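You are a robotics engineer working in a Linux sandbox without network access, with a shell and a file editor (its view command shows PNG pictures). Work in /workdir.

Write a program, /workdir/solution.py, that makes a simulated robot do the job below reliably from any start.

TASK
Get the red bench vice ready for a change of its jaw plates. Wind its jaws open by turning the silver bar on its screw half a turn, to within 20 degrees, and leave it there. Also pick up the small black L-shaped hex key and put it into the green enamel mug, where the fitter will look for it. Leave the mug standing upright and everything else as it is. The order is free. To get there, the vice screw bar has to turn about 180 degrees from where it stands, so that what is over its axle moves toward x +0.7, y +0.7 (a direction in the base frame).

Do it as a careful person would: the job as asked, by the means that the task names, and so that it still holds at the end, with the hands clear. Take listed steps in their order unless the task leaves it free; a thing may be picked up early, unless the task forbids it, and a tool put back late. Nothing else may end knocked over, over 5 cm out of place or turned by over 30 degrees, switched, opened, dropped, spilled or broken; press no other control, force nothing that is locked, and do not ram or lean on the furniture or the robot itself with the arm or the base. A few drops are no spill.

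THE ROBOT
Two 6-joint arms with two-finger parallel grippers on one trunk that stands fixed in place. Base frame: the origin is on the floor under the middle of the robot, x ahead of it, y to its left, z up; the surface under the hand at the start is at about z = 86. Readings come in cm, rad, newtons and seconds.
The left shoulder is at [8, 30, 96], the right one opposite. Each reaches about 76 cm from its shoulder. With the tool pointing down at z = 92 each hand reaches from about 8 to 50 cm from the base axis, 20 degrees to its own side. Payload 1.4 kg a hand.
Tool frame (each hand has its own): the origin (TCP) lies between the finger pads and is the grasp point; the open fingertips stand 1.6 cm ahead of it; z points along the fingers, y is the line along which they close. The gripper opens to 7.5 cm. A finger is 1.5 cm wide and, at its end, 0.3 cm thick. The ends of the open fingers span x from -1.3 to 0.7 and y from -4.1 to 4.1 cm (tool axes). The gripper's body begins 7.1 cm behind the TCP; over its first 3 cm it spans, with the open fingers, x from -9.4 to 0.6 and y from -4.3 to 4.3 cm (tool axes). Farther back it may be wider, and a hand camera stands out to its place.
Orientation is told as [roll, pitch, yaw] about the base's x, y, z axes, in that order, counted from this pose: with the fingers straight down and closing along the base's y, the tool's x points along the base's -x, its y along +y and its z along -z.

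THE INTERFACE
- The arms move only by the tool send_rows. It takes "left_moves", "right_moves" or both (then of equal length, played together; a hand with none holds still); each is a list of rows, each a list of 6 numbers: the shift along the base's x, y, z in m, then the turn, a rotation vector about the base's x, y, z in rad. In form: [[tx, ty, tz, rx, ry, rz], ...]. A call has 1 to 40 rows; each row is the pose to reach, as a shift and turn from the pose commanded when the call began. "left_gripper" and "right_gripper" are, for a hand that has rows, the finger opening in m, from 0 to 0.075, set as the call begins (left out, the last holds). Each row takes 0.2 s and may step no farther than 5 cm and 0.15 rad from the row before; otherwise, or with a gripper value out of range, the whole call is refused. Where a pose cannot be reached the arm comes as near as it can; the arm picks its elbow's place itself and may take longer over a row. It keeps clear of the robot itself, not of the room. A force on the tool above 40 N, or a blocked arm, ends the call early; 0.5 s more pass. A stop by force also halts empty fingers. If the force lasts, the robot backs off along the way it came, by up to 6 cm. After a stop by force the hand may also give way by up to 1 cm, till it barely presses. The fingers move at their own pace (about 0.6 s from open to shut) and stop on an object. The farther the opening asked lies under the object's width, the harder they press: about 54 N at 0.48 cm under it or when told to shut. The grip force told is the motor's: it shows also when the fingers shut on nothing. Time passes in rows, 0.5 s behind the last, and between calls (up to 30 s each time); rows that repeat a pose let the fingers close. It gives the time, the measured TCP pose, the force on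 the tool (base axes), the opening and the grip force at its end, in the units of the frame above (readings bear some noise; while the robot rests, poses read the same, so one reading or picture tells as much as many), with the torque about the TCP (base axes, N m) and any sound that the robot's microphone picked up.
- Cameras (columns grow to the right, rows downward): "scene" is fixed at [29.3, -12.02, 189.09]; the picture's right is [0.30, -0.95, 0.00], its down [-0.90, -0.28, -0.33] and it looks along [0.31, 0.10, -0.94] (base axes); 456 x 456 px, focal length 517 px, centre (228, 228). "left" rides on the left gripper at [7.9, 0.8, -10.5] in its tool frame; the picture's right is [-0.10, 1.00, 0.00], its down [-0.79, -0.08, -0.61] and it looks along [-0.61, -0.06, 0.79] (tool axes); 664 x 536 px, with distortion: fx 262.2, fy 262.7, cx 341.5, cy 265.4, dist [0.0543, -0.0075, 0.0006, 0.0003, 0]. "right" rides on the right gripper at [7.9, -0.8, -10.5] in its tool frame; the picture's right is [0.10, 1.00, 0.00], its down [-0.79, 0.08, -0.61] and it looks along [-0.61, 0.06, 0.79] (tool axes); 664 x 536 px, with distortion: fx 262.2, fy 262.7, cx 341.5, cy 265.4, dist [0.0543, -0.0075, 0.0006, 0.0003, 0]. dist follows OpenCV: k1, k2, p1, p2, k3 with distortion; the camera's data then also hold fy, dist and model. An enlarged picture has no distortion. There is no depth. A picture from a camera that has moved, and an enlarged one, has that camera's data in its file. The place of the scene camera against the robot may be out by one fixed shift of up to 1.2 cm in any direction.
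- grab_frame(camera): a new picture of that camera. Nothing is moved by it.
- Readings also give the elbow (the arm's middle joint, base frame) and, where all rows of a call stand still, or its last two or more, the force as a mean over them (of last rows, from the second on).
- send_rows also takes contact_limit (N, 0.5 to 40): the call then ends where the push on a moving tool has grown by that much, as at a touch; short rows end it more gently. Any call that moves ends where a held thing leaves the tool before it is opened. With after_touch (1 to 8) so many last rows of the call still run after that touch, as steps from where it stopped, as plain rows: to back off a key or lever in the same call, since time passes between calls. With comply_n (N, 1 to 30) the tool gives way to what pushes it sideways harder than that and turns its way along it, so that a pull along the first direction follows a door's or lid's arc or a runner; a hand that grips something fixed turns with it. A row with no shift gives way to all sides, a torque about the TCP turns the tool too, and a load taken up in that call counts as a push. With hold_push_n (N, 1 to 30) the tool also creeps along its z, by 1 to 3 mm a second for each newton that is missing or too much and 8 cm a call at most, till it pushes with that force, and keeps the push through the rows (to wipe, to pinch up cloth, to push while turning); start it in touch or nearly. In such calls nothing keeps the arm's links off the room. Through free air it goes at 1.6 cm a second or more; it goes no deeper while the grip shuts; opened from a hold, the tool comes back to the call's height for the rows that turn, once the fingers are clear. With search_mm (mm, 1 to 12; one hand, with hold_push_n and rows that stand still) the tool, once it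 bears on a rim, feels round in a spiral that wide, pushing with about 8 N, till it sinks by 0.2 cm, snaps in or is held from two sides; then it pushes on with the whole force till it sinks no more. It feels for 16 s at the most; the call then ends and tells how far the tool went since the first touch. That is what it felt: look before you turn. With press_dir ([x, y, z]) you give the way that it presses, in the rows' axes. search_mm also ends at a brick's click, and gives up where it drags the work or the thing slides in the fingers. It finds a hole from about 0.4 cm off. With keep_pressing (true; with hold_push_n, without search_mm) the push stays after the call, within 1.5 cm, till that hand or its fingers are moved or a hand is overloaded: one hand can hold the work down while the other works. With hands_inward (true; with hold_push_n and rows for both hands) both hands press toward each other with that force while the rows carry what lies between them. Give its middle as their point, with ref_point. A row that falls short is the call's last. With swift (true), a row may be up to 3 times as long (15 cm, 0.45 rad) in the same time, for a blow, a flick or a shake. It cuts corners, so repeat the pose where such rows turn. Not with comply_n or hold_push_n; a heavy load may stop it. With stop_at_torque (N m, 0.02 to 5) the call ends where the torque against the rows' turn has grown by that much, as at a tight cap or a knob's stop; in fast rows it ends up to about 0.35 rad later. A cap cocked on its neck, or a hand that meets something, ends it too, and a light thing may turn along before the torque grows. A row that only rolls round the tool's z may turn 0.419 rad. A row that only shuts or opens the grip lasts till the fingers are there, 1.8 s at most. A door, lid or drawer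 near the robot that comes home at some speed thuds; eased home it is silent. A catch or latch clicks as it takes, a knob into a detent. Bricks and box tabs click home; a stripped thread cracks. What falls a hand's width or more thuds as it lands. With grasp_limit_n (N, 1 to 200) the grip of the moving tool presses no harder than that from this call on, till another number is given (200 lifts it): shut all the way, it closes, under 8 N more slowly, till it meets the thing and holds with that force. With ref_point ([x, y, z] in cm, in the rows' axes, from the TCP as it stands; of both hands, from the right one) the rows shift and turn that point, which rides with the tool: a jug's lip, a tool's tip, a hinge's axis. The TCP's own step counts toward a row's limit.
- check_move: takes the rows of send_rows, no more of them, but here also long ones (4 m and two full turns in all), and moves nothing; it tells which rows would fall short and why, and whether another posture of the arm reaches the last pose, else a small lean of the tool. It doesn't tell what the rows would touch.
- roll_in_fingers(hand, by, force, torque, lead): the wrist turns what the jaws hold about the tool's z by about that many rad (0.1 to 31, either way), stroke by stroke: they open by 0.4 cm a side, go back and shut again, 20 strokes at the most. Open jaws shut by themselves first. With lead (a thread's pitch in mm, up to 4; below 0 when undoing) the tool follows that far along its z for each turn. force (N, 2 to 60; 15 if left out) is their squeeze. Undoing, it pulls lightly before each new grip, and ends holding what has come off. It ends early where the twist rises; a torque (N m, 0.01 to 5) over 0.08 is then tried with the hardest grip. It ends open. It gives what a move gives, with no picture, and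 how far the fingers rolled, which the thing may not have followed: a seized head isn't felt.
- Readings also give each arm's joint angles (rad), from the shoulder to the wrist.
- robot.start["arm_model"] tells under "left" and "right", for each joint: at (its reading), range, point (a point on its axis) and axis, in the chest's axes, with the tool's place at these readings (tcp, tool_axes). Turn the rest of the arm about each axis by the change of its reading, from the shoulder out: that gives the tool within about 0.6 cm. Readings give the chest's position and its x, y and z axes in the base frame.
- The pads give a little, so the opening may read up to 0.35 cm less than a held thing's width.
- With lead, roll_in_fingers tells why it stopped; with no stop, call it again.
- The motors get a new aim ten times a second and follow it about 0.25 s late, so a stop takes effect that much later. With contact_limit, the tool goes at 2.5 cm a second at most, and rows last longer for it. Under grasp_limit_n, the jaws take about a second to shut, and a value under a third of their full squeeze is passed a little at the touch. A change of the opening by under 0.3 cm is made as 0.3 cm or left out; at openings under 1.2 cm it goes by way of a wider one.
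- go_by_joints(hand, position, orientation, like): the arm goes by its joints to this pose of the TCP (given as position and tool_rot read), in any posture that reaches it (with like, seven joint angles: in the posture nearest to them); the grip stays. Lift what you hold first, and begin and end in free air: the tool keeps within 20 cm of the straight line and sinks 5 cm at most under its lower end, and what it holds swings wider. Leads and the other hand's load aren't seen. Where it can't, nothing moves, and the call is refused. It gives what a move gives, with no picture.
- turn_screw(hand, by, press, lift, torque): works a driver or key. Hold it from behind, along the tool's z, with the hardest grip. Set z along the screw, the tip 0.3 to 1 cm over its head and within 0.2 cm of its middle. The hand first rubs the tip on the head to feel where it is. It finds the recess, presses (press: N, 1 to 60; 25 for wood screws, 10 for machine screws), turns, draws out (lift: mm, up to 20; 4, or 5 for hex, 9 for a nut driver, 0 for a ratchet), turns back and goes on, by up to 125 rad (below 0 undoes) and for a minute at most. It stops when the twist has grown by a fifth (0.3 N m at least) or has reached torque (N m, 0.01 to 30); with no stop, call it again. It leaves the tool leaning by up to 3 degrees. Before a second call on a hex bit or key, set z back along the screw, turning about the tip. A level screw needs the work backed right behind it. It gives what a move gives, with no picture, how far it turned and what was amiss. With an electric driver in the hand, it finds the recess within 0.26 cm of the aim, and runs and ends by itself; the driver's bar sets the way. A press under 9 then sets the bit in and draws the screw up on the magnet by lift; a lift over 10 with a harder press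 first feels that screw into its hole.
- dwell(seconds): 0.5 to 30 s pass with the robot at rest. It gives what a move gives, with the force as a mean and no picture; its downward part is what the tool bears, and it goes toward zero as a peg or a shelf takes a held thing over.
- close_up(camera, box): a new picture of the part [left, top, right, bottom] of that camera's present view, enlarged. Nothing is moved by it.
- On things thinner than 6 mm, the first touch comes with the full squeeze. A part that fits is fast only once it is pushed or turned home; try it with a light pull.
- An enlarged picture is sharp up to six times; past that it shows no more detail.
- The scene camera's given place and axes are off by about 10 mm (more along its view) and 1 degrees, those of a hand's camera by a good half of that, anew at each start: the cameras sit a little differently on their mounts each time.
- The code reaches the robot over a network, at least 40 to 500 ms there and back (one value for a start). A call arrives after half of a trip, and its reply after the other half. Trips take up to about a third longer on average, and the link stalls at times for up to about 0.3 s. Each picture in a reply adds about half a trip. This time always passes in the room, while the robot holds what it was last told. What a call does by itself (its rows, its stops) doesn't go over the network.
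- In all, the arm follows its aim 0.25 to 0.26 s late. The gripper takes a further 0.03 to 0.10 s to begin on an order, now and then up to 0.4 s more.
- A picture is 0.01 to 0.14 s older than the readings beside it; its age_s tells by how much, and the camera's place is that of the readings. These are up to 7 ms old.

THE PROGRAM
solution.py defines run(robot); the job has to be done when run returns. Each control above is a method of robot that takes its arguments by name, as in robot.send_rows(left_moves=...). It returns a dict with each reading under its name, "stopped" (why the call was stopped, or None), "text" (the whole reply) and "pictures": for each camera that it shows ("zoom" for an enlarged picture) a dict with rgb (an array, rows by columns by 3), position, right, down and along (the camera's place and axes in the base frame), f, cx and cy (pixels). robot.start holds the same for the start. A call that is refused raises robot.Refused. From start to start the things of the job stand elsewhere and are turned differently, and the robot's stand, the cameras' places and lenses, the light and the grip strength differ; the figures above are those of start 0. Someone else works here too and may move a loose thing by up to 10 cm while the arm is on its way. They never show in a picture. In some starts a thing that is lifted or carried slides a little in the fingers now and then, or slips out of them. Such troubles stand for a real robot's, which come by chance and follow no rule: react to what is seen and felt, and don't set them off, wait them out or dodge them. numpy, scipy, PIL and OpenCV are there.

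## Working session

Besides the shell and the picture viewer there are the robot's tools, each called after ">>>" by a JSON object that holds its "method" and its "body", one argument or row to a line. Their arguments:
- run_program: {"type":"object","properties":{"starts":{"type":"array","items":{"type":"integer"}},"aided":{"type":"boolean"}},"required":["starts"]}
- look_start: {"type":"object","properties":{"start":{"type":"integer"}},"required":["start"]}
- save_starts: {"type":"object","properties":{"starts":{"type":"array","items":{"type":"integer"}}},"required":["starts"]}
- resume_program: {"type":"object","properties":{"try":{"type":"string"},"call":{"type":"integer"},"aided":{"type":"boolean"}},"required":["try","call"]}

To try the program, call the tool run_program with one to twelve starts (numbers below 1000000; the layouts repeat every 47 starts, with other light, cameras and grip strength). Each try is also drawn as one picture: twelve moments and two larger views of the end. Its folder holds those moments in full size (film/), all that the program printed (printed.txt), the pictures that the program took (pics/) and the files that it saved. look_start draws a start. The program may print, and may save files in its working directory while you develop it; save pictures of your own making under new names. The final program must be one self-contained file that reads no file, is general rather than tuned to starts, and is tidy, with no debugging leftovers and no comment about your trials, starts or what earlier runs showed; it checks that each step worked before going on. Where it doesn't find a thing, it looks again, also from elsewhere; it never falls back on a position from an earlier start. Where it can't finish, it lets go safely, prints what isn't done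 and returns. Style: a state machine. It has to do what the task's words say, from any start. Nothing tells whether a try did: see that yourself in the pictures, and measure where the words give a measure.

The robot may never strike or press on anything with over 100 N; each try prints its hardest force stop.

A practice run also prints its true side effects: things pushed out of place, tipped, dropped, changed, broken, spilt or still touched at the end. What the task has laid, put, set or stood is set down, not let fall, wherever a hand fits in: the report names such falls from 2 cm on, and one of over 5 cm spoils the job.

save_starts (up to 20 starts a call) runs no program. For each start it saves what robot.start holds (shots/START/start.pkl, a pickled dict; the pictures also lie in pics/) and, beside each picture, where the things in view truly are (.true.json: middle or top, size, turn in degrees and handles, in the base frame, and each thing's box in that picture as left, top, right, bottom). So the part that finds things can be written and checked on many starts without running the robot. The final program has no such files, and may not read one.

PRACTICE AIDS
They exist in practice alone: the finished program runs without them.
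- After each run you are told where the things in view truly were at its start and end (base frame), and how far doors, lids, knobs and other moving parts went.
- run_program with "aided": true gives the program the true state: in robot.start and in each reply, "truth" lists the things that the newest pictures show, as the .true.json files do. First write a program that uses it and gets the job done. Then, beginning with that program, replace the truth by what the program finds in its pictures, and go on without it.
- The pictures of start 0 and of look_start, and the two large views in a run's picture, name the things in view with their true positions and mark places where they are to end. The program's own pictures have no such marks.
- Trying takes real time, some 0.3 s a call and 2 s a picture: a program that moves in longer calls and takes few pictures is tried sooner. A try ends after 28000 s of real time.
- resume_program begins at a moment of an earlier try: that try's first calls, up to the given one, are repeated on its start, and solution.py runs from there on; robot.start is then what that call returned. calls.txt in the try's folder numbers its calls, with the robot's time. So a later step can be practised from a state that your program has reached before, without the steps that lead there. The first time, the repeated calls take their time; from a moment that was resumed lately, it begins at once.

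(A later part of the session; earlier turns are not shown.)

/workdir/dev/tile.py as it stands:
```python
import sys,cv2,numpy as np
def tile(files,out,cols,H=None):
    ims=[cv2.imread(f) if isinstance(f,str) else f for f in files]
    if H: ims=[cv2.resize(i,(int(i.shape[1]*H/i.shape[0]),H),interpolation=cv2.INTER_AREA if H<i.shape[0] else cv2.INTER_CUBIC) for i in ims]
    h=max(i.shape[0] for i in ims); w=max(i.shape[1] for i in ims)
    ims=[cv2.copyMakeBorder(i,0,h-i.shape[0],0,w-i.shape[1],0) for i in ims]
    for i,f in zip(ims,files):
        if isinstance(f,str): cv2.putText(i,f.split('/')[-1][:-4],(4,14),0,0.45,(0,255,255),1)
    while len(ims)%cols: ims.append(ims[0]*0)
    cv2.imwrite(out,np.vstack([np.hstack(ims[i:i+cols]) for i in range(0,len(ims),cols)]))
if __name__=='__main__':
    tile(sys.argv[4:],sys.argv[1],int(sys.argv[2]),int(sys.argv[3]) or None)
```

View /workdir/dev/t.png

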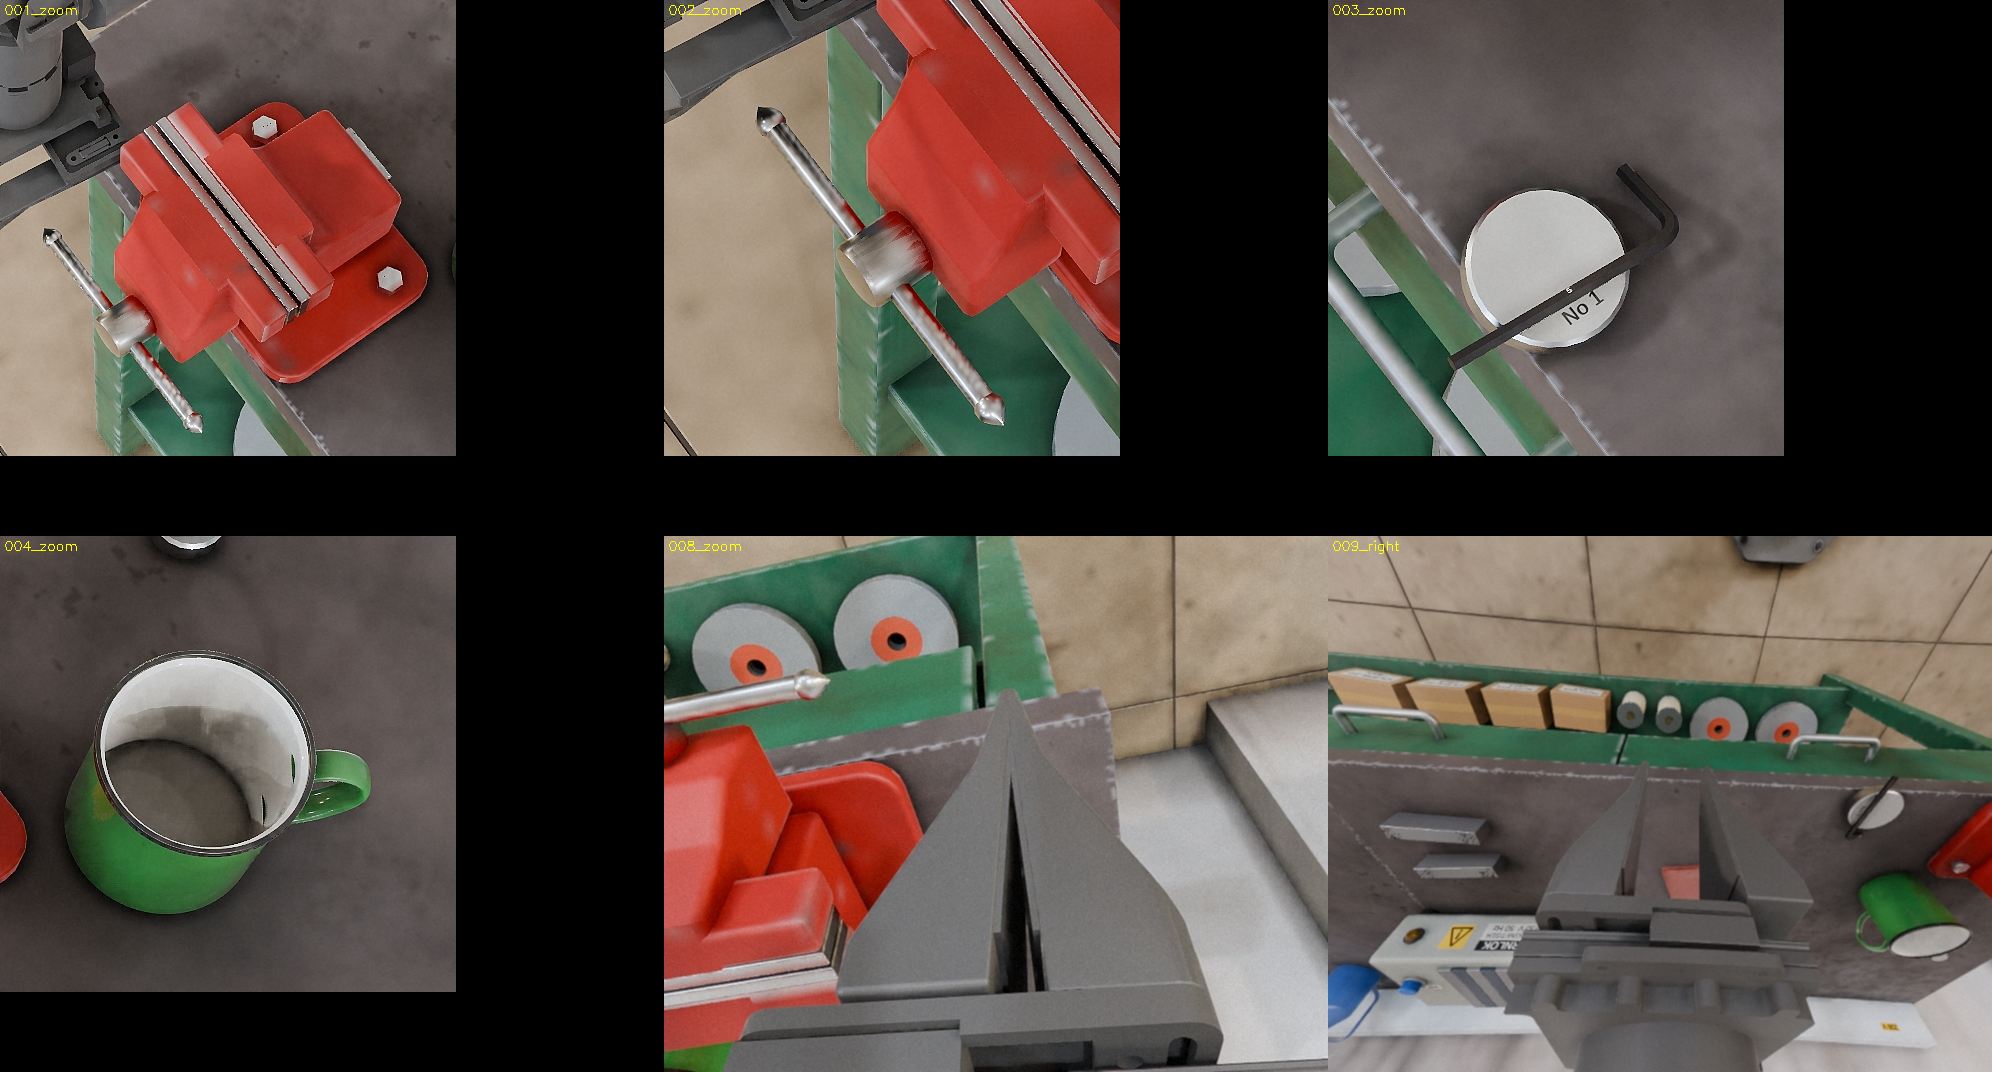

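View /workdir/runs/005_start12/film.png

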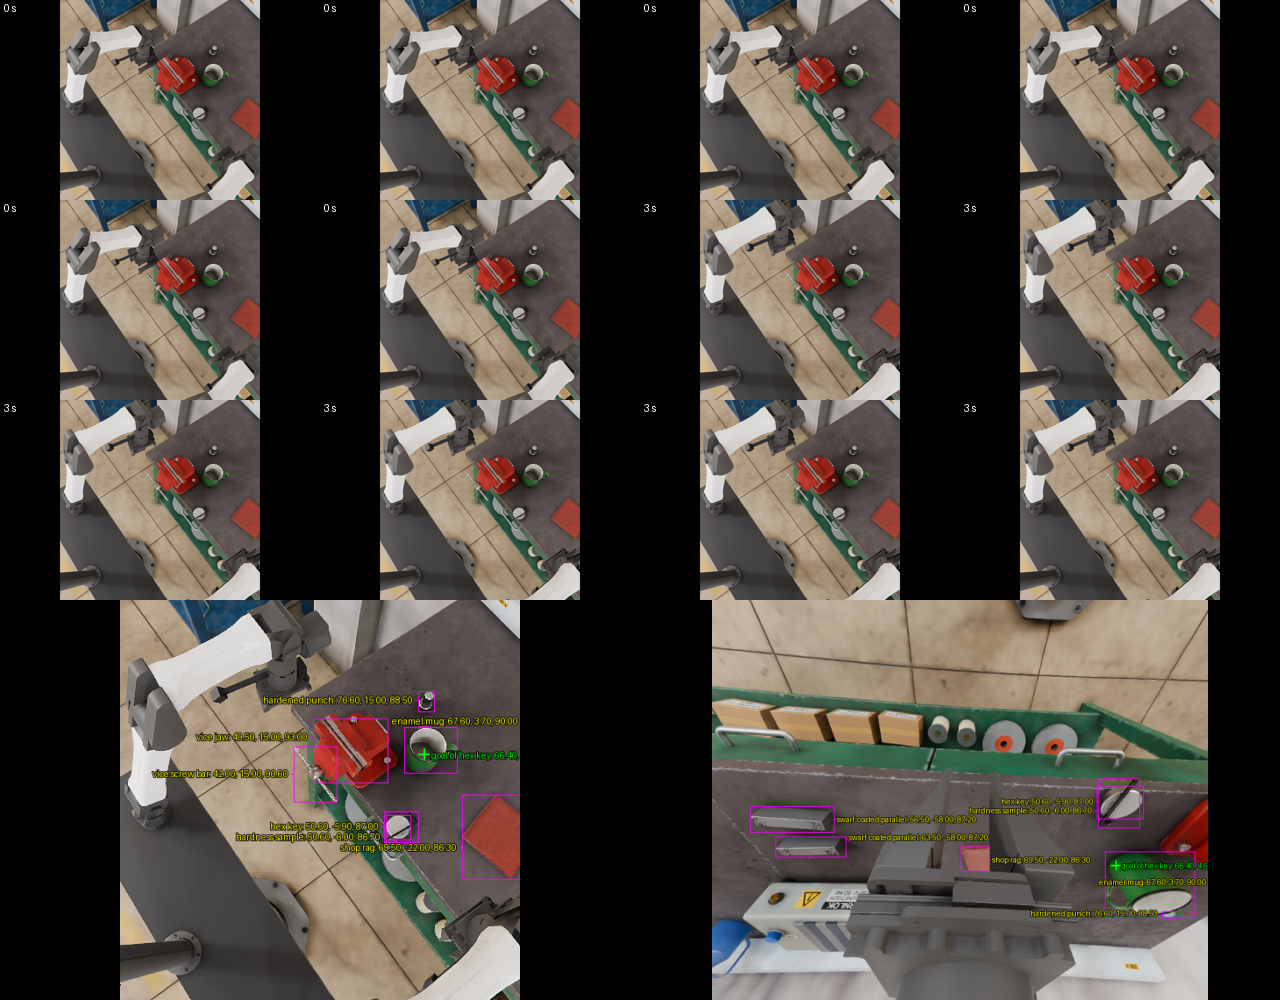

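```bash
cd /workdir; cat > dev/k0.py <<'E'
import pickle,numpy as np
from scipy.spatial.transform import Rotation as Rot
np.set_printoptions(precision=3,suppress=True)
for st in (0,1,25):
  s=pickle.load(open(f'shots/{st}/start.pkl','rb'))
  for h in ('left','right'):
    m=s['arm_model'][h]
    q=np.array([0,0,0,0,0,np.pi/2,0])
    R=np.eye(3);t=np.zeros(3)
    print(st,h,m['at'])
    for i in range(7):
        a=np.array(m['axis'][i]);p=np.array(m['point'][i])
        if i==2: continue
        if st==0: print('  ',i,R@p+t,R@a)
        Ri=Rot.from_rotvec(a/np.linalg.norm(a)*(q[i]-m['at'][i])).as_matrix()
        t=R@(p-Ri@p)+t; R=R@Ri
    print('   tcp',R@m['tcp']+t,(R@np.array(m['tool_axes']).T).T.ravel())
E
python3 dev/k0.py
python3 - <<'E'
import pickle,numpy as np
for i in range(47):
    s=pickle.load(open(f'/workdir/shots/{i}/start.pkl','rb'))
    p=s['pictures']['scene'];l=s['pictures']['left']
    if i%3==0: print(i,s['left_position'],s['right_position'],p['position'],p['f'],l['f'],l['rgb'].shape,p['rgb'].shape)
E
```

```text
0 left [0.00279, 0.46653, 0.0, 1.62769, 1.05174, 1.57656, -0.00384]
   0 [ 6.   30.   -4.09] [ 0.  0. -1.]
   1 [ 8.    29.996  0.   ] [0. 1. 0.]
   3 [ 8.004 29.999 26.404] [0. 1. 0.]
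   4 [ 2.009 29.997 50.896] [0. 1. 0.]
   5 [-1.943 29.998 58.299] [-1.  0. -0.]
   6 [ 2.001 29.996 61.826] [ 0. -0. -1.]
   tcp [ 6.405 30.001 74.926] [ 1. -0.  0. -0.  1. -0. -0.  0.  1.]
0 right [0.00524, 0.46653, 0.0, 1.63118, 1.0568, 1.56521, -0.00524]
   0 [  6.   -30.    -4.09] [0. 0. 1.]
   1 [  8. -30.   0.] [-0.  1.  0.]
   3 [  8.005 -29.993  26.404] [-0.  1.  0.]
   4 [  2.012 -30.002  50.903] [-0.  1.  0.]
   5 [ -1.934 -30.003  58.303] [ 1.  0. -0.]
   6 [  2.01  -30.001  61.834] [ 0. -0.  1.]
   tcp [  6.411 -29.997  74.932] [ 1. -0. -0. -0.  1. -0.  0. -0.  1.]
1 left [0.0014, 0.13718, 0.0, 2.06368, 0.93009, 1.57743, -0.00175]
   tcp [ 6.399 29.997 74.924] [ 1.  0. -0. -0.  1.  0.  0. -0.  1.]
1 right [-0.00489, 0.4688, 0.0, 1.62892, 1.05016, 1.56556, -0.00506]
   tcp [  6.4   -29.997  74.922] [ 1. -0. -0.  0.  1. -0.  0.  0.  1.]
25 left [0.00017, 0.46583, 0.0, 1.62996, 1.04737, 1.56364, -0.00471]
   tcp [ 6.399 30.005 74.925] [ 1. -0. -0.  0.  1. -0.  0.  0.  1.]
25 right [-0.29112, 0.46373, 0.0, 1.63537, 1.03376, 1.56573, -0.29758]
   tcp [  6.404 -29.998  74.921] [ 1.  0. -0. -0.  1. -0.  0.  0.  1.]
0 [39.58, 30.02, 88.52] [39.35, -29.73, 88.43] [ 29.3  -12.02 189.09] 517.4 262.2 (536, 664, 3) (456, 456, 3)
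3 [39.96, 29.92, 88.55] [39.71, -29.79, 88.42] [ 31.96  13.11 187.14] 442.0 262.2 (536, 664, 3) (456, 456, 3)
6 [39.78, 29.67, 88.54] [39.63, -29.73, 88.41] [ 31.27   7.09 187.54] 415.2 262.2 (536, 664, 3) (456, 456, 3)
9 [39.64, 30.11, 88.48] [39.46, -29.78, 88.41] [ 69.02  20.75 180.  ] 490.8 262.2 (536, 664, 3) (456, 456, 3)
12 [39.82, 30.24, 88.49] [39.78, -30.07, 88.42] [ 21.76 -14.07 185.65] 493.1 262.2 (536, 664, 3) (456, 456, 3)
15 [39.91, 29.76, 88.53] [39.81, -30.27, 88.41] [ 34.3    2.66 189.9 ] 374.1 262.2 (536, 664, 3) (456, 456, 3)
18 [39.89, 29.97, 88.42] [39.66, -30.31, 88.42] [ 62.84  15.44 188.49] 469.8 262.2 (536, 664, 3) (456, 456, 3)
21 [39.9, 29.75, 90.17] [39.73, -30.05, 88.49] [ 61.62  17.36 187.73] 527.2 262.2 (536, 664, 3) (456, 456, 3)
24 [30.52, 30.0, 88.4] [39.54, -29.98, 88.41] [  6.85   0.26 184.89] 432.6 262.2 (536, 664, 3) (456, 456, 3)
27 [30.85, 29.95, 88.6] [39.88, -29.94, 88.43] [ 14.55   8.09 225.52] 545.0 262.2 (536, 664, 3) (456, 456, 3)
30 [39.84, 29.71, 88.46] [39.7, -30.08, 88.43] [ 55.36  22.79 184.55] 449.2 262.2 (536, 664, 3) (456, 456, 3)
33 [39.72, 30.06, 88.5] [39.57, -29.78, 88.37] [ 18.38  12.26 222.98] 605.5 262.2 (536, 664, 3) (456, 456, 3)
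36 [40.04, 29.95, 90.0] [39.91, -30.32, 88.47] [ 35.   -11.65 183.19] 574.3 262.2 (536, 664, 3) (456, 456, 3)
39 [39.27, 30.06, 89.14] [39.87, -30.08, 88.44] [ 75.2  -12.5  187.83] 366.3 262.2 (536, 664, 3) (456, 456, 3)
42 [39.79, 30.3, 88.54] [39.71, -30.14, 88.47] [ 19.04 -12.05 189.4 ] 520.8 262.2 (536, 664, 3) (456, 456, 3)
45 [39.73, 30.0, 88.64] [39.77, -30.14, 88.51] [ 48.45 -17.93 196.96] 406.2 262.2 (536, 664, 3) (456, 456, 3)
```

```bash
cd /workdir; cat > dev/kin.py <<'E'
import numpy as np
from scipy.spatial.transform import Rotation as Rot
UPPER,FORE,WRIST,HAND=26.4,np.array([-6.0,24.5]),7.4,np.array([4.4,0,16.62])
LOW=np.array([-2.58,-1.536,0.035,-1.536,-1.536,-2.059]);HIGH=np.array([2.58,2.059,3.054,1.536,1.536,2.059])
BASE={'left':np.array([6.,30,96]),'right':np.array([6.,-30,96])}
def rot(ax,a):
    a=np.asarray(a,float);c,s=np.cos(a),np.sin(a);R=np.zeros(a.shape+(3,3));i,j=(ax+1)%3,(ax+2)%3
    R[...,ax,ax]=1;R[...,i,i]=c;R[...,j,j]=c;R[...,i,j]=-s;R[...,j,i]=s
    return R
def fk(hand,q):
    q=np.asarray(q,float)
    R0=rot(2,q[...,0]);R1=R0@rot(1,q[...,1]);R2=R1@rot(1,q[...,2]);R3=R2@rot(1,q[...,3]);R=R3@rot(0,q[...,4])@rot(2,q[...,5])
    S=BASE[hand]+R0[...,0]*2;E=S+R1[...,2]*UPPER;J=E+R2[...,0]*FORE[0]+R2[...,2]*FORE[1];W=J+R3[...,2]*WRIST
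    return W+R@HAND,R,(S,E,J,W)
def ik(hand,p,R):
    W=p-R@HAND-BASE[hand]
    a0=np.arctan2(W[...,1],W[...,0]);M=rot(2,-a0)@R
    a4=-np.arcsin(np.clip(M[...,1,2],-1,1));pit=np.arctan2(M[...,0,2],M[...,2,2])%(2*np.pi);a5=np.arctan2(M[...,1,0],M[...,1,1])
    r=np.hypot(W[...,0],W[...,1])-2-WRIST*np.sin(pit);z=W[...,2]-WRIST*np.cos(pit)
    L=np.hypot(*FORE);d=np.hypot(r,z);c=(d*d-UPPER**2-L*L)/(2*UPPER*L)
    b=np.arccos(np.clip(c,-1,1));a2=b-np.arctan2(*FORE)
    a1=np.arctan2(r,z)-np.arctan2(L*np.sin(b),UPPER+L*np.cos(b))
    q=np.stack([a0,a1,a2,pit-a1-a2,a4,a5],-1)
    slack=np.minimum(np.minimum(q-LOW,HIGH-q).min(-1),(UPPER+L-d)/5)
    return q,slack
def joints(hand,reading):
    q=reading[hand+'_joint angles'];s=1 if hand=='right' else -1
    return np.array([s*q[0],q[1],q[3],q[4],s*(q[5]-np.pi/2),s*q[6]])
def pose(hand,reading):
    return np.array(reading[hand+'_position']),Rot.from_euler('xyz',reading[hand+'_tool_rot']).as_matrix()@np.diag([-1.,1,-1])
E
cat > dev/k1.py <<'E'
import sys;sys.path.insert(0,'dev')
from kin import *
import pickle
np.set_printoptions(precision=3,suppress=True)
for st in (0,1,25):
  s=pickle.load(open(f'shots/{st}/start.pkl','rb'))
  for h in ('left','right'):
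    q=joints(h,s);p,R=pose(h,s);f=fk(h,q)
    print(f[0]-p,Rot.from_matrix(f[1]@R.T).as_rotvec(),ik(h,p,R)[0]-q)
E
python3 dev/k1.py
cat > dev/ex1.py <<'E'
import pickle
def run(robot):
    st={'r':robot.start}
    cmd={h:pose(h,robot.start) for h in BASE}
    def goq(h,q1,grip=None):
        q0=ik(h,*cmd[h])[0]
        n=1
        while True:
            P,R,_=fk(h,np.linspace(q0,q1,n+1))
            if np.linalg.norm(np.diff(P,axis=0),axis=1).max()<4 and Rot.from_matrix(R[1:]@R[:-1].transpose(0,2,1)).magnitude().max()<.13:break
            n+=1
        rows=np.hstack([(P[1:]-cmd[h][0])/100,Rot.from_matrix(R[1:]@cmd[h][1].T).as_rotvec()])
        kw={h+'_moves':rows.tolist()}
        if grip is not None: kw[h+'_gripper']=grip
        r=robot.send_rows(**kw);cmd[h]=(P[-1],R[-1]);p,Rr=pose(h,r)
        print(h,n,'err',(p-P[-1]).round(2),Rot.from_matrix(Rr@R[-1].T).as_rotvec().round(3),'dq',(joints(h,r)-q1).round(3),r['stopped'],r[h+'_force'])
        st['r']=r
    def go(h,p,R,grip=None):
        q,s=ik(h,np.array(p,float),R);print('slack',s,q.round(2));goq(h,q,grip)
    sc=robot.start['pictures']['scene']
    def zoom(P,half):
        d=np.array(P)-sc['position'];c=np.array([d@sc['right'],d@sc['down']])/(d@sc['along'])*sc['f']+[sc['cx'],sc['cy']]
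        z=robot.close_up(camera='scene',box=[int(c[0]-half),int(c[1]-half),int(c[0]+half),int(c[1]+half)])['pictures']['zoom']
        log.append((z,{k:v for k,v in st['r'].items() if k!='pictures'}))
    log=[]
    D=np.diag([-1.,1,-1])
    go('right',[42,-30,100],D)
    for roll,g in ((0,.075),(np.pi/2,.0),(-np.pi/2,.075)):
        R=rot(2,.5)@rot(1,np.pi/2)@rot(2,roll)
        W=np.array([44,-9.5,112.]);go('right',W+R@HAND,R,g)
        zoom(W+R@[0,0,6],85)
    pickle.dump(log,open('log.pkl','wb'))
E
cat dev/kin.py dev/ex1.py > solution.py
```

```text
[-0.003 -0.021  0.021] [0.    0.    0.001] [ 0.001 -0.     0.001 -0.001  0.     0.002]
[-0.042 -0.046  0.06 ] [-0.     0.002  0.   ] [ 0.001 -0.     0.002 -0.004 -0.     0.001]
[ 0.006 -0.011 -0.006] [ 0.     0.    -0.001] [ 0.001 -0.001  0.    -0.     0.    -0.   ]
[ 0.008 -0.01   0.031] [-0.    -0.001  0.   ] [ 0.     0.001  0.    -0.    -0.     0.   ]
[-0.006 -0.001 -0.001] [ 0.    -0.001 -0.   ] [ 0.     0.001 -0.001  0.001  0.     0.   ]
[ 0.026  0.007 -0.002] [-0.  0.  0.] [-0.001 -0.001  0.002 -0.001 -0.    -0.001]
```

>>> {"method": "run_program", "body": {
  "starts": [44],
  "aided": true
}}

```text
start 44: the program ran to its end; ended at 11 s after 7 calls; force stops 2, the hardest at 55 N; side effects: vice screw is still touched; picture: runs/006_start44/film.png
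truly, at the start (base frame, cm): vice screw bar middle [50.0, -13.0, 90.6], turned to 0.0 degrees (shut 0.0, open 200.0); hex key middle [65.0, 4.0, 87.0], turned 84.0 degrees; mug top [53.9, 30.7, 86.4], turned 21.0 degrees; hardened punch middle [44.1, 30.0, 88.5], turned 90.0 degrees; enamel mug middle [55.3, 31.2, 90.0], turned 21.0 degrees; vice jaw middle [50.0, -5.5, 93.0], slid to 0.0 (shut 0.0, open 8.0); hardness sample middle [65.1, 4.0, 86.7], turned 90.0 degrees; drills drawer middle [70.0, 11.8, 73.1], slid to 0.0 (shut 0.0, open 41.6)
truly, at the end (base frame, cm): vice screw bar middle [50.0, -13.0, 90.6], turned to -0.0 degrees (shut 0.0, open 200.0); hex key middle [65.0, 4.0, 87.0], turned 84.0 degrees; mug top [53.9, 30.7, 86.4], turned 21.0 degrees; hardened punch middle [44.1, 30.0, 88.5], turned 90.0 degrees; vice jaw middle [50.0, -5.5, 93.0], slid to 0.0 (shut 0.0, open 8.0); enamel mug middle [55.3, 31.2, 90.0], turned 21.0 degrees; hardness sample middle [65.1, 4.0, 86.7], turned 90.0 degrees; shop rag middle [87.0, 14.5, 86.3], its own corners [[95.4, 9.0, 86.1], [95.4, 9.6, 86.3], [95.1, 9.6, 86.4], [94.7, 9.1, 86.6]], 27% lying open
truly, parts that move: vice screw bar turns from 0 (shut) to 200 (open) degrees: 0 at the start, 0 to 0 on the way, -0 at the end; vice jaw slides from 0 (shut) to 80 (open) mm: 0 at the start, 0 to 0 on the way, 0 at the end; drills drawer slides from 0 (shut) to 416 (open) mm: 0 at the start, 0 to 0 on the way, 0 at the end
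slack -0.014604323663435448 [ 0.    0.55  1.04  1.55 -0.    0.  ]
right 4 err [ 0.03  0.07 -0.23] [-0.002 -0.007  0.007] dq [ 0.003 -0.01   0.023 -0.022  0.002 -0.003] None [-9.2, 0.4, -3.9]
slack 0.955015448133685 [ 0.49  0.39  1.76 -0.58 -0.01  0.  ]
right 13 err [ 0.84 -2.87 -2.65] [-0.085  0.049 -0.057] dq [-0.039  0.005  0.022  0.056  0.019 -0.052] None [2.3, -5.8, 3.4]
slack 0.4882036732051036 [ 0.49  0.39  1.76 -0.58 -0.01  1.57]
right 13 err [  4.78 -15.   -10.74] [-1.064 -0.142 -0.168] dq [-0.197  0.     0.052  0.188  0.127 -1.026] stopped in row 12 (right hand): the force on the tool passed its limit at 49 N (the readings are from after the stop); the commanded pose is now the measured one [-4.8, -4.5, -0.5]
slack 0.4882036732051036 [ 0.49  0.39  1.76 -0.58 -0.01 -1.57]
right 25 err [-0.84 -4.18 -9.55] [ 1.387  0.41  -0.142] dq [-0.059  0.079  0.256 -0.463  0.221  1.416] stopped in row 9 (right hand): the force on the tool passed its limit at 55 N (the readings are from after the stop); the commanded pose is now the measured one [-5.7, -2.0, 3.5]
```

```bash
cd /workdir; R=runs/006_start44; ls $R $R/pics $R/film; python3 dev/tile.py dev/t.png 3 0 $R/pics/*zoom.png $R/film/03* $R/film/06* $R/film/11*
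```

```text
runs/006_start44:
calls.txt
film
film.png
log.pkl
pics
printed.txt
solution.py

runs/006_start44/film:
00_0s.png
01_0s.png
02_0s.png
03_8s.png
04_8s.png
05_8s.png
06_8s.png
07_8s.png
08_8s.png
09_11s.png
10_11s.png
11_11s.png

runs/006_start44/pics:
000_left.json
000_left.png
000_right.json
000_right.png
000_scene.json
000_scene.png
003_zoom.json
003_zoom.png
006_zoom.json
006_zoom.png
008_zoom.json
008_zoom.png
```

View /workdir/dev/t.png

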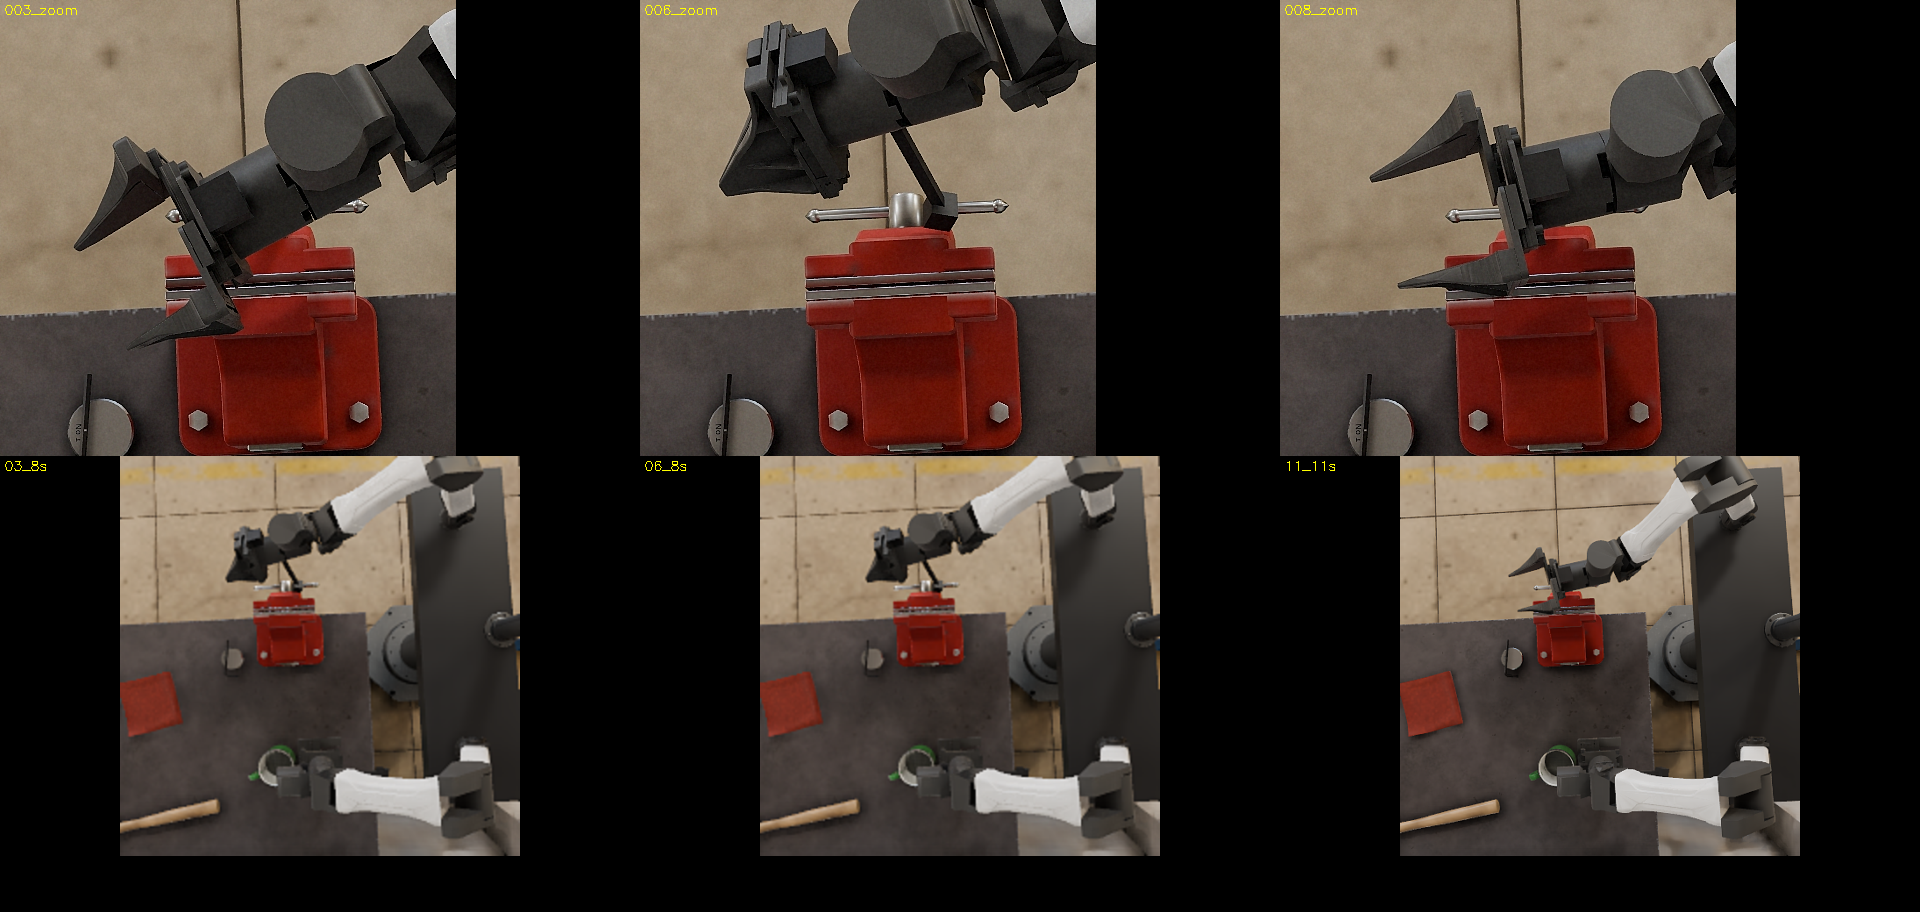

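```bash
cd /workdir; python3 - <<'E'
s=open('dev/ex1.py').read()
s=s[:s.index("    go('right',[42")]+'''    go('right',[40,-30,98],D)
    for roll,g in ((0,.075),(np.pi/2,.0),(-np.pi/2,.075)):
        R=rot(2,.1)@rot(1,np.pi/2)@rot(2,roll)
        W=np.array([44,-26,122.]);go('right',W+R@HAND,R,g)
        zoom(W+R@[3,0,4],100)
        robot.close_up(camera='right',box=[231,175,451,353])
    pickle.dump(log,open('log.pkl','wb'))
'''
open('dev/ex1.py','w').write(s)
E
cat dev/kin.py dev/ex1.py > solution.py
```

```text
(no output)
```

>>> {"method": "run_program", "body": {
  "starts": [44]
}}

```text
start 44: the program crashed; ended at 5 s after 3 calls; force stops 0; side effects: none; picture: runs/007_start44/film.png
truly, at the start (base frame, cm): vice screw bar middle [50.0, -13.0, 90.6], turned to 0.0 degrees (shut 0.0, open 200.0); hex key middle [65.0, 4.0, 87.0], turned 84.0 degrees; mug top [53.9, 30.7, 86.4], turned 21.0 degrees; hardened punch middle [44.1, 30.0, 88.5], turned 90.0 degrees; enamel mug middle [55.3, 31.2, 90.0], turned 21.0 degrees; vice jaw middle [50.0, -5.5, 93.0], slid to 0.0 (shut 0.0, open 8.0); hardness sample middle [65.1, 4.0, 86.7], turned 90.0 degrees; drills drawer middle [70.0, 11.8, 73.1], slid to 0.0 (shut 0.0, open 41.6)
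truly, at the end (base frame, cm): vice screw bar middle [50.0, -13.0, 90.6], turned to 0.0 degrees (shut 0.0, open 200.0); hex key middle [65.0, 4.0, 87.0], turned 84.0 degrees; mug top [53.9, 30.7, 86.4], turned 21.0 degrees; hardened punch middle [44.1, 30.0, 88.5], turned 90.0 degrees; enamel mug middle [55.3, 31.2, 90.0], turned 21.0 degrees; vice jaw middle [50.0, -5.5, 93.0], slid to 0.0 (shut 0.0, open 8.0); hardness sample middle [65.1, 4.0, 86.7], turned 90.0 degrees
truly, parts that move: vice screw bar turns from 0 (shut) to 200 (open) degrees: 0 at the start, 0 to 0 on the way, 0 at the end; vice jaw slides from 0 (shut) to 80 (open) mm: 0 at the start, 0 to 0 on the way, 0 at the end; drills drawer slides from 0 (shut) to 416 (open) mm: 0 at the start, 0 to 0 on the way, 0 at the end
slack 0.12022570571220181 [ 0.    0.44  1.28  1.42 -0.    0.  ]
right 3 err [ 0.06  0.05 -0.58] [-0.002  0.018  0.007] dq [ 0.003  0.018  0.    -0.001  0.002 -0.003] None [-2.1, 0.4, -2.5]
slack 1.289673770945766 [ 0.1   0.14  1.68 -0.25  0.   -0.  ]
right 13 err [ 0.22 -0.25 -0.38] [ 0.001  0.011 -0.002] dq [-0.006  0.009 -0.005  0.007 -0.003  0.002] None [5.6, -0.7, 1.7]
Traceback (most recent call last):
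  File "solution.py", line 61, in run
    zoom(W+R@[3,0,4],100)
    ~~~~^^^^^^^^^^^^^^^^^
  File "solution.py", line 53, in zoom
    z=robot.close_up(camera='scene',box=[int(c[0]-half),int(c[1]-half),int(c[0]+half),int(c[1]+half)])['pictures']['zoom']
      ~~~~~~~~~~~~~~^^^^^^^^^^^^^^^^^^^^^^^^^^^^^^^^^^^^^^^^^^^^^^^^^^^^^^^^^^^^^^^^^^^^^^^^^^^^^^^^^^
Refused: -74 is not a number from 0 to 456
```

```bash
cd /workdir; python3 - <<'E'
s=open('dev/ex1.py').read()
s=s.replace("    go('right',[40,-30,98],D)\n","    go('right',[40,-30,98],D)\n    R=rot(1,np.pi/2);go('right',np.array([40,-30,124.])+R@HAND,R)\n").replace("R=rot(2,.1)@","R=rot(2,.7)@").replace("[44,-26,122.]","[38,-3,124.]")
s=s.replace("        z=robot.close_up","        c=np.clip(c,half,456-half)\n        z=robot.close_up")
open('dev/ex1.py','w').write(s)
E
cat dev/kin.py dev/ex1.py > solution.py
```

```text
(no output)
```

>>> {"method": "run_program", "body": {
  "starts": [44],
  "aided": true
}}

```text
start 44: the program ran to its end; ended at 18 s after 11 calls; force stops 0; side effects: none; picture: runs/008_start44/film.png
truly, at the start (base frame, cm): vice screw bar middle [50.0, -13.0, 90.6], turned to 0.0 degrees (shut 0.0, open 200.0); hex key middle [65.0, 4.0, 87.0], turned 84.0 degrees; mug top [53.9, 30.7, 86.4], turned 21.0 degrees; hardened punch middle [44.1, 30.0, 88.5], turned 90.0 degrees; enamel mug middle [55.3, 31.2, 90.0], turned 21.0 degrees; vice jaw middle [50.0, -5.5, 93.0], slid to 0.0 (shut 0.0, open 8.0); hardness sample middle [65.1, 4.0, 86.7], turned 90.0 degrees; drills drawer middle [70.0, 11.8, 73.1], slid to 0.0 (shut 0.0, open 41.6)
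truly, at the end (base frame, cm): vice screw bar middle [50.0, -13.0, 90.6], turned to 0.0 degrees (shut 0.0, open 200.0); hex key middle [65.0, 4.0, 87.0], turned 84.0 degrees; mug top [53.9, 30.7, 86.4], turned 21.0 degrees; hardened punch middle [44.1, 30.0, 88.5], turned 90.0 degrees; enamel mug middle [55.3, 31.2, 90.0], turned 21.0 degrees; vice jaw middle [50.0, -5.5, 93.0], slid to 0.0 (shut 0.0, open 8.0); hardness sample middle [65.1, 4.0, 86.7], turned 90.0 degrees
truly, parts that move: vice screw bar turns from 0 (shut) to 200 (open) degrees: 0 at the start, 0 to 0 on the way, 0 at the end; vice jaw slides from 0 (shut) to 80 (open) mm: 0 at the start, 0 to 0 on the way, 0 at the end; drills drawer slides from 0 (shut) to 416 (open) mm: 0 at the start, 0 to 0 on the way, 0 at the end
slack 0.12022570571220181 [ 0.    0.44  1.28  1.42 -0.    0.  ]
right 3 err [ 0.06  0.05 -0.58] [-0.002  0.018  0.007] dq [ 0.003  0.018  0.    -0.001  0.002 -0.003] None [-2.1, 0.4, -2.5]
slack 1.2850549922107046 [ 0.   -0.02  1.77 -0.18 -0.    0.  ]
right 13 err [ 0.21 -0.02 -0.23] [0.002 0.011 0.   ] dq [ 0.     0.01  -0.01   0.01  -0.002  0.002] None [-0.1, -0.2, 0.1]
slack 1.38704635130137 [ 0.7   0.28  1.42 -0.13  0.   -0.  ]
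right 11 err [-0.27 -0.22  0.25] [ 0.006 -0.004  0.003] dq [-0.001 -0.015  0.016 -0.008 -0.003  0.002] None [-6.0, -6.7, -5.8]
slack 0.4882036732051036 [ 0.7   0.28  1.42 -0.13  0.    1.57]
right 13 err [-0.06 -0.22  0.25] [-0.001 -0.005  0.002] dq [-0.005 -0.008  0.002  0.001 -0.006 -0.004] None [0.6, -0.2, -0.1]
slack 0.4882036732051036 [ 0.7   0.28  1.42 -0.13  0.   -1.57]
right 25 err [-0.14 -0.1   0.26] [0.007 0.002 0.003] dq [-0.001 -0.006 -0.     0.002 -0.005  0.007] None [1.1, 0.6, 2.0]
```

```bash
cd /workdir; cat > dev/ov.py <<'E'
import sys;sys.path.insert(0,'dev')
from kin import *
from tile import tile
import pickle,cv2
log=pickle.load(open('runs/008_start44/log.pkl','rb'))
ims=[]
for z,r in log:
    p,R=pose('right',r)
    im=cv2.resize(z['rgb'][:,:,::-1],None,fx=1.45,fy=1.45,interpolation=cv2.INTER_CUBIC)
    im=(255*(im/255.)**.7).astype(np.uint8)
    def pr(P):
        d=p+R@np.array(P,float)-z['position'];return tuple(((np.array([d@z['right'],d@z['down']])/(d@z['along'])*z['f']+[z['cx'],z['cy']])*1.45).astype(int).tolist())
    side=abs(R[2,1])>.7
    for a in range(-10,17,2):
        for b in range(-24,4,2):
            P=[a,0,b] if side else [0,a-4,b]
            cv2.circle(im,pr(P),2 if (a%10==0 if side else a==4) or b%10==0 else 1,(0,255,255),-1)
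    cv2.circle(im,pr([0,0,0]),5,(0,0,255),1);cv2.circle(im,pr([7.9,-.8,-10.5]),5,(255,0,255),2);cv2.circle(im,pr([-4.4,0,-16.62]),5,(255,0,0),2)
    ims.append(im)
tile(ims,'dev/t.png',3)
E
python3 dev/ov.py
```

```text
(no output)
```

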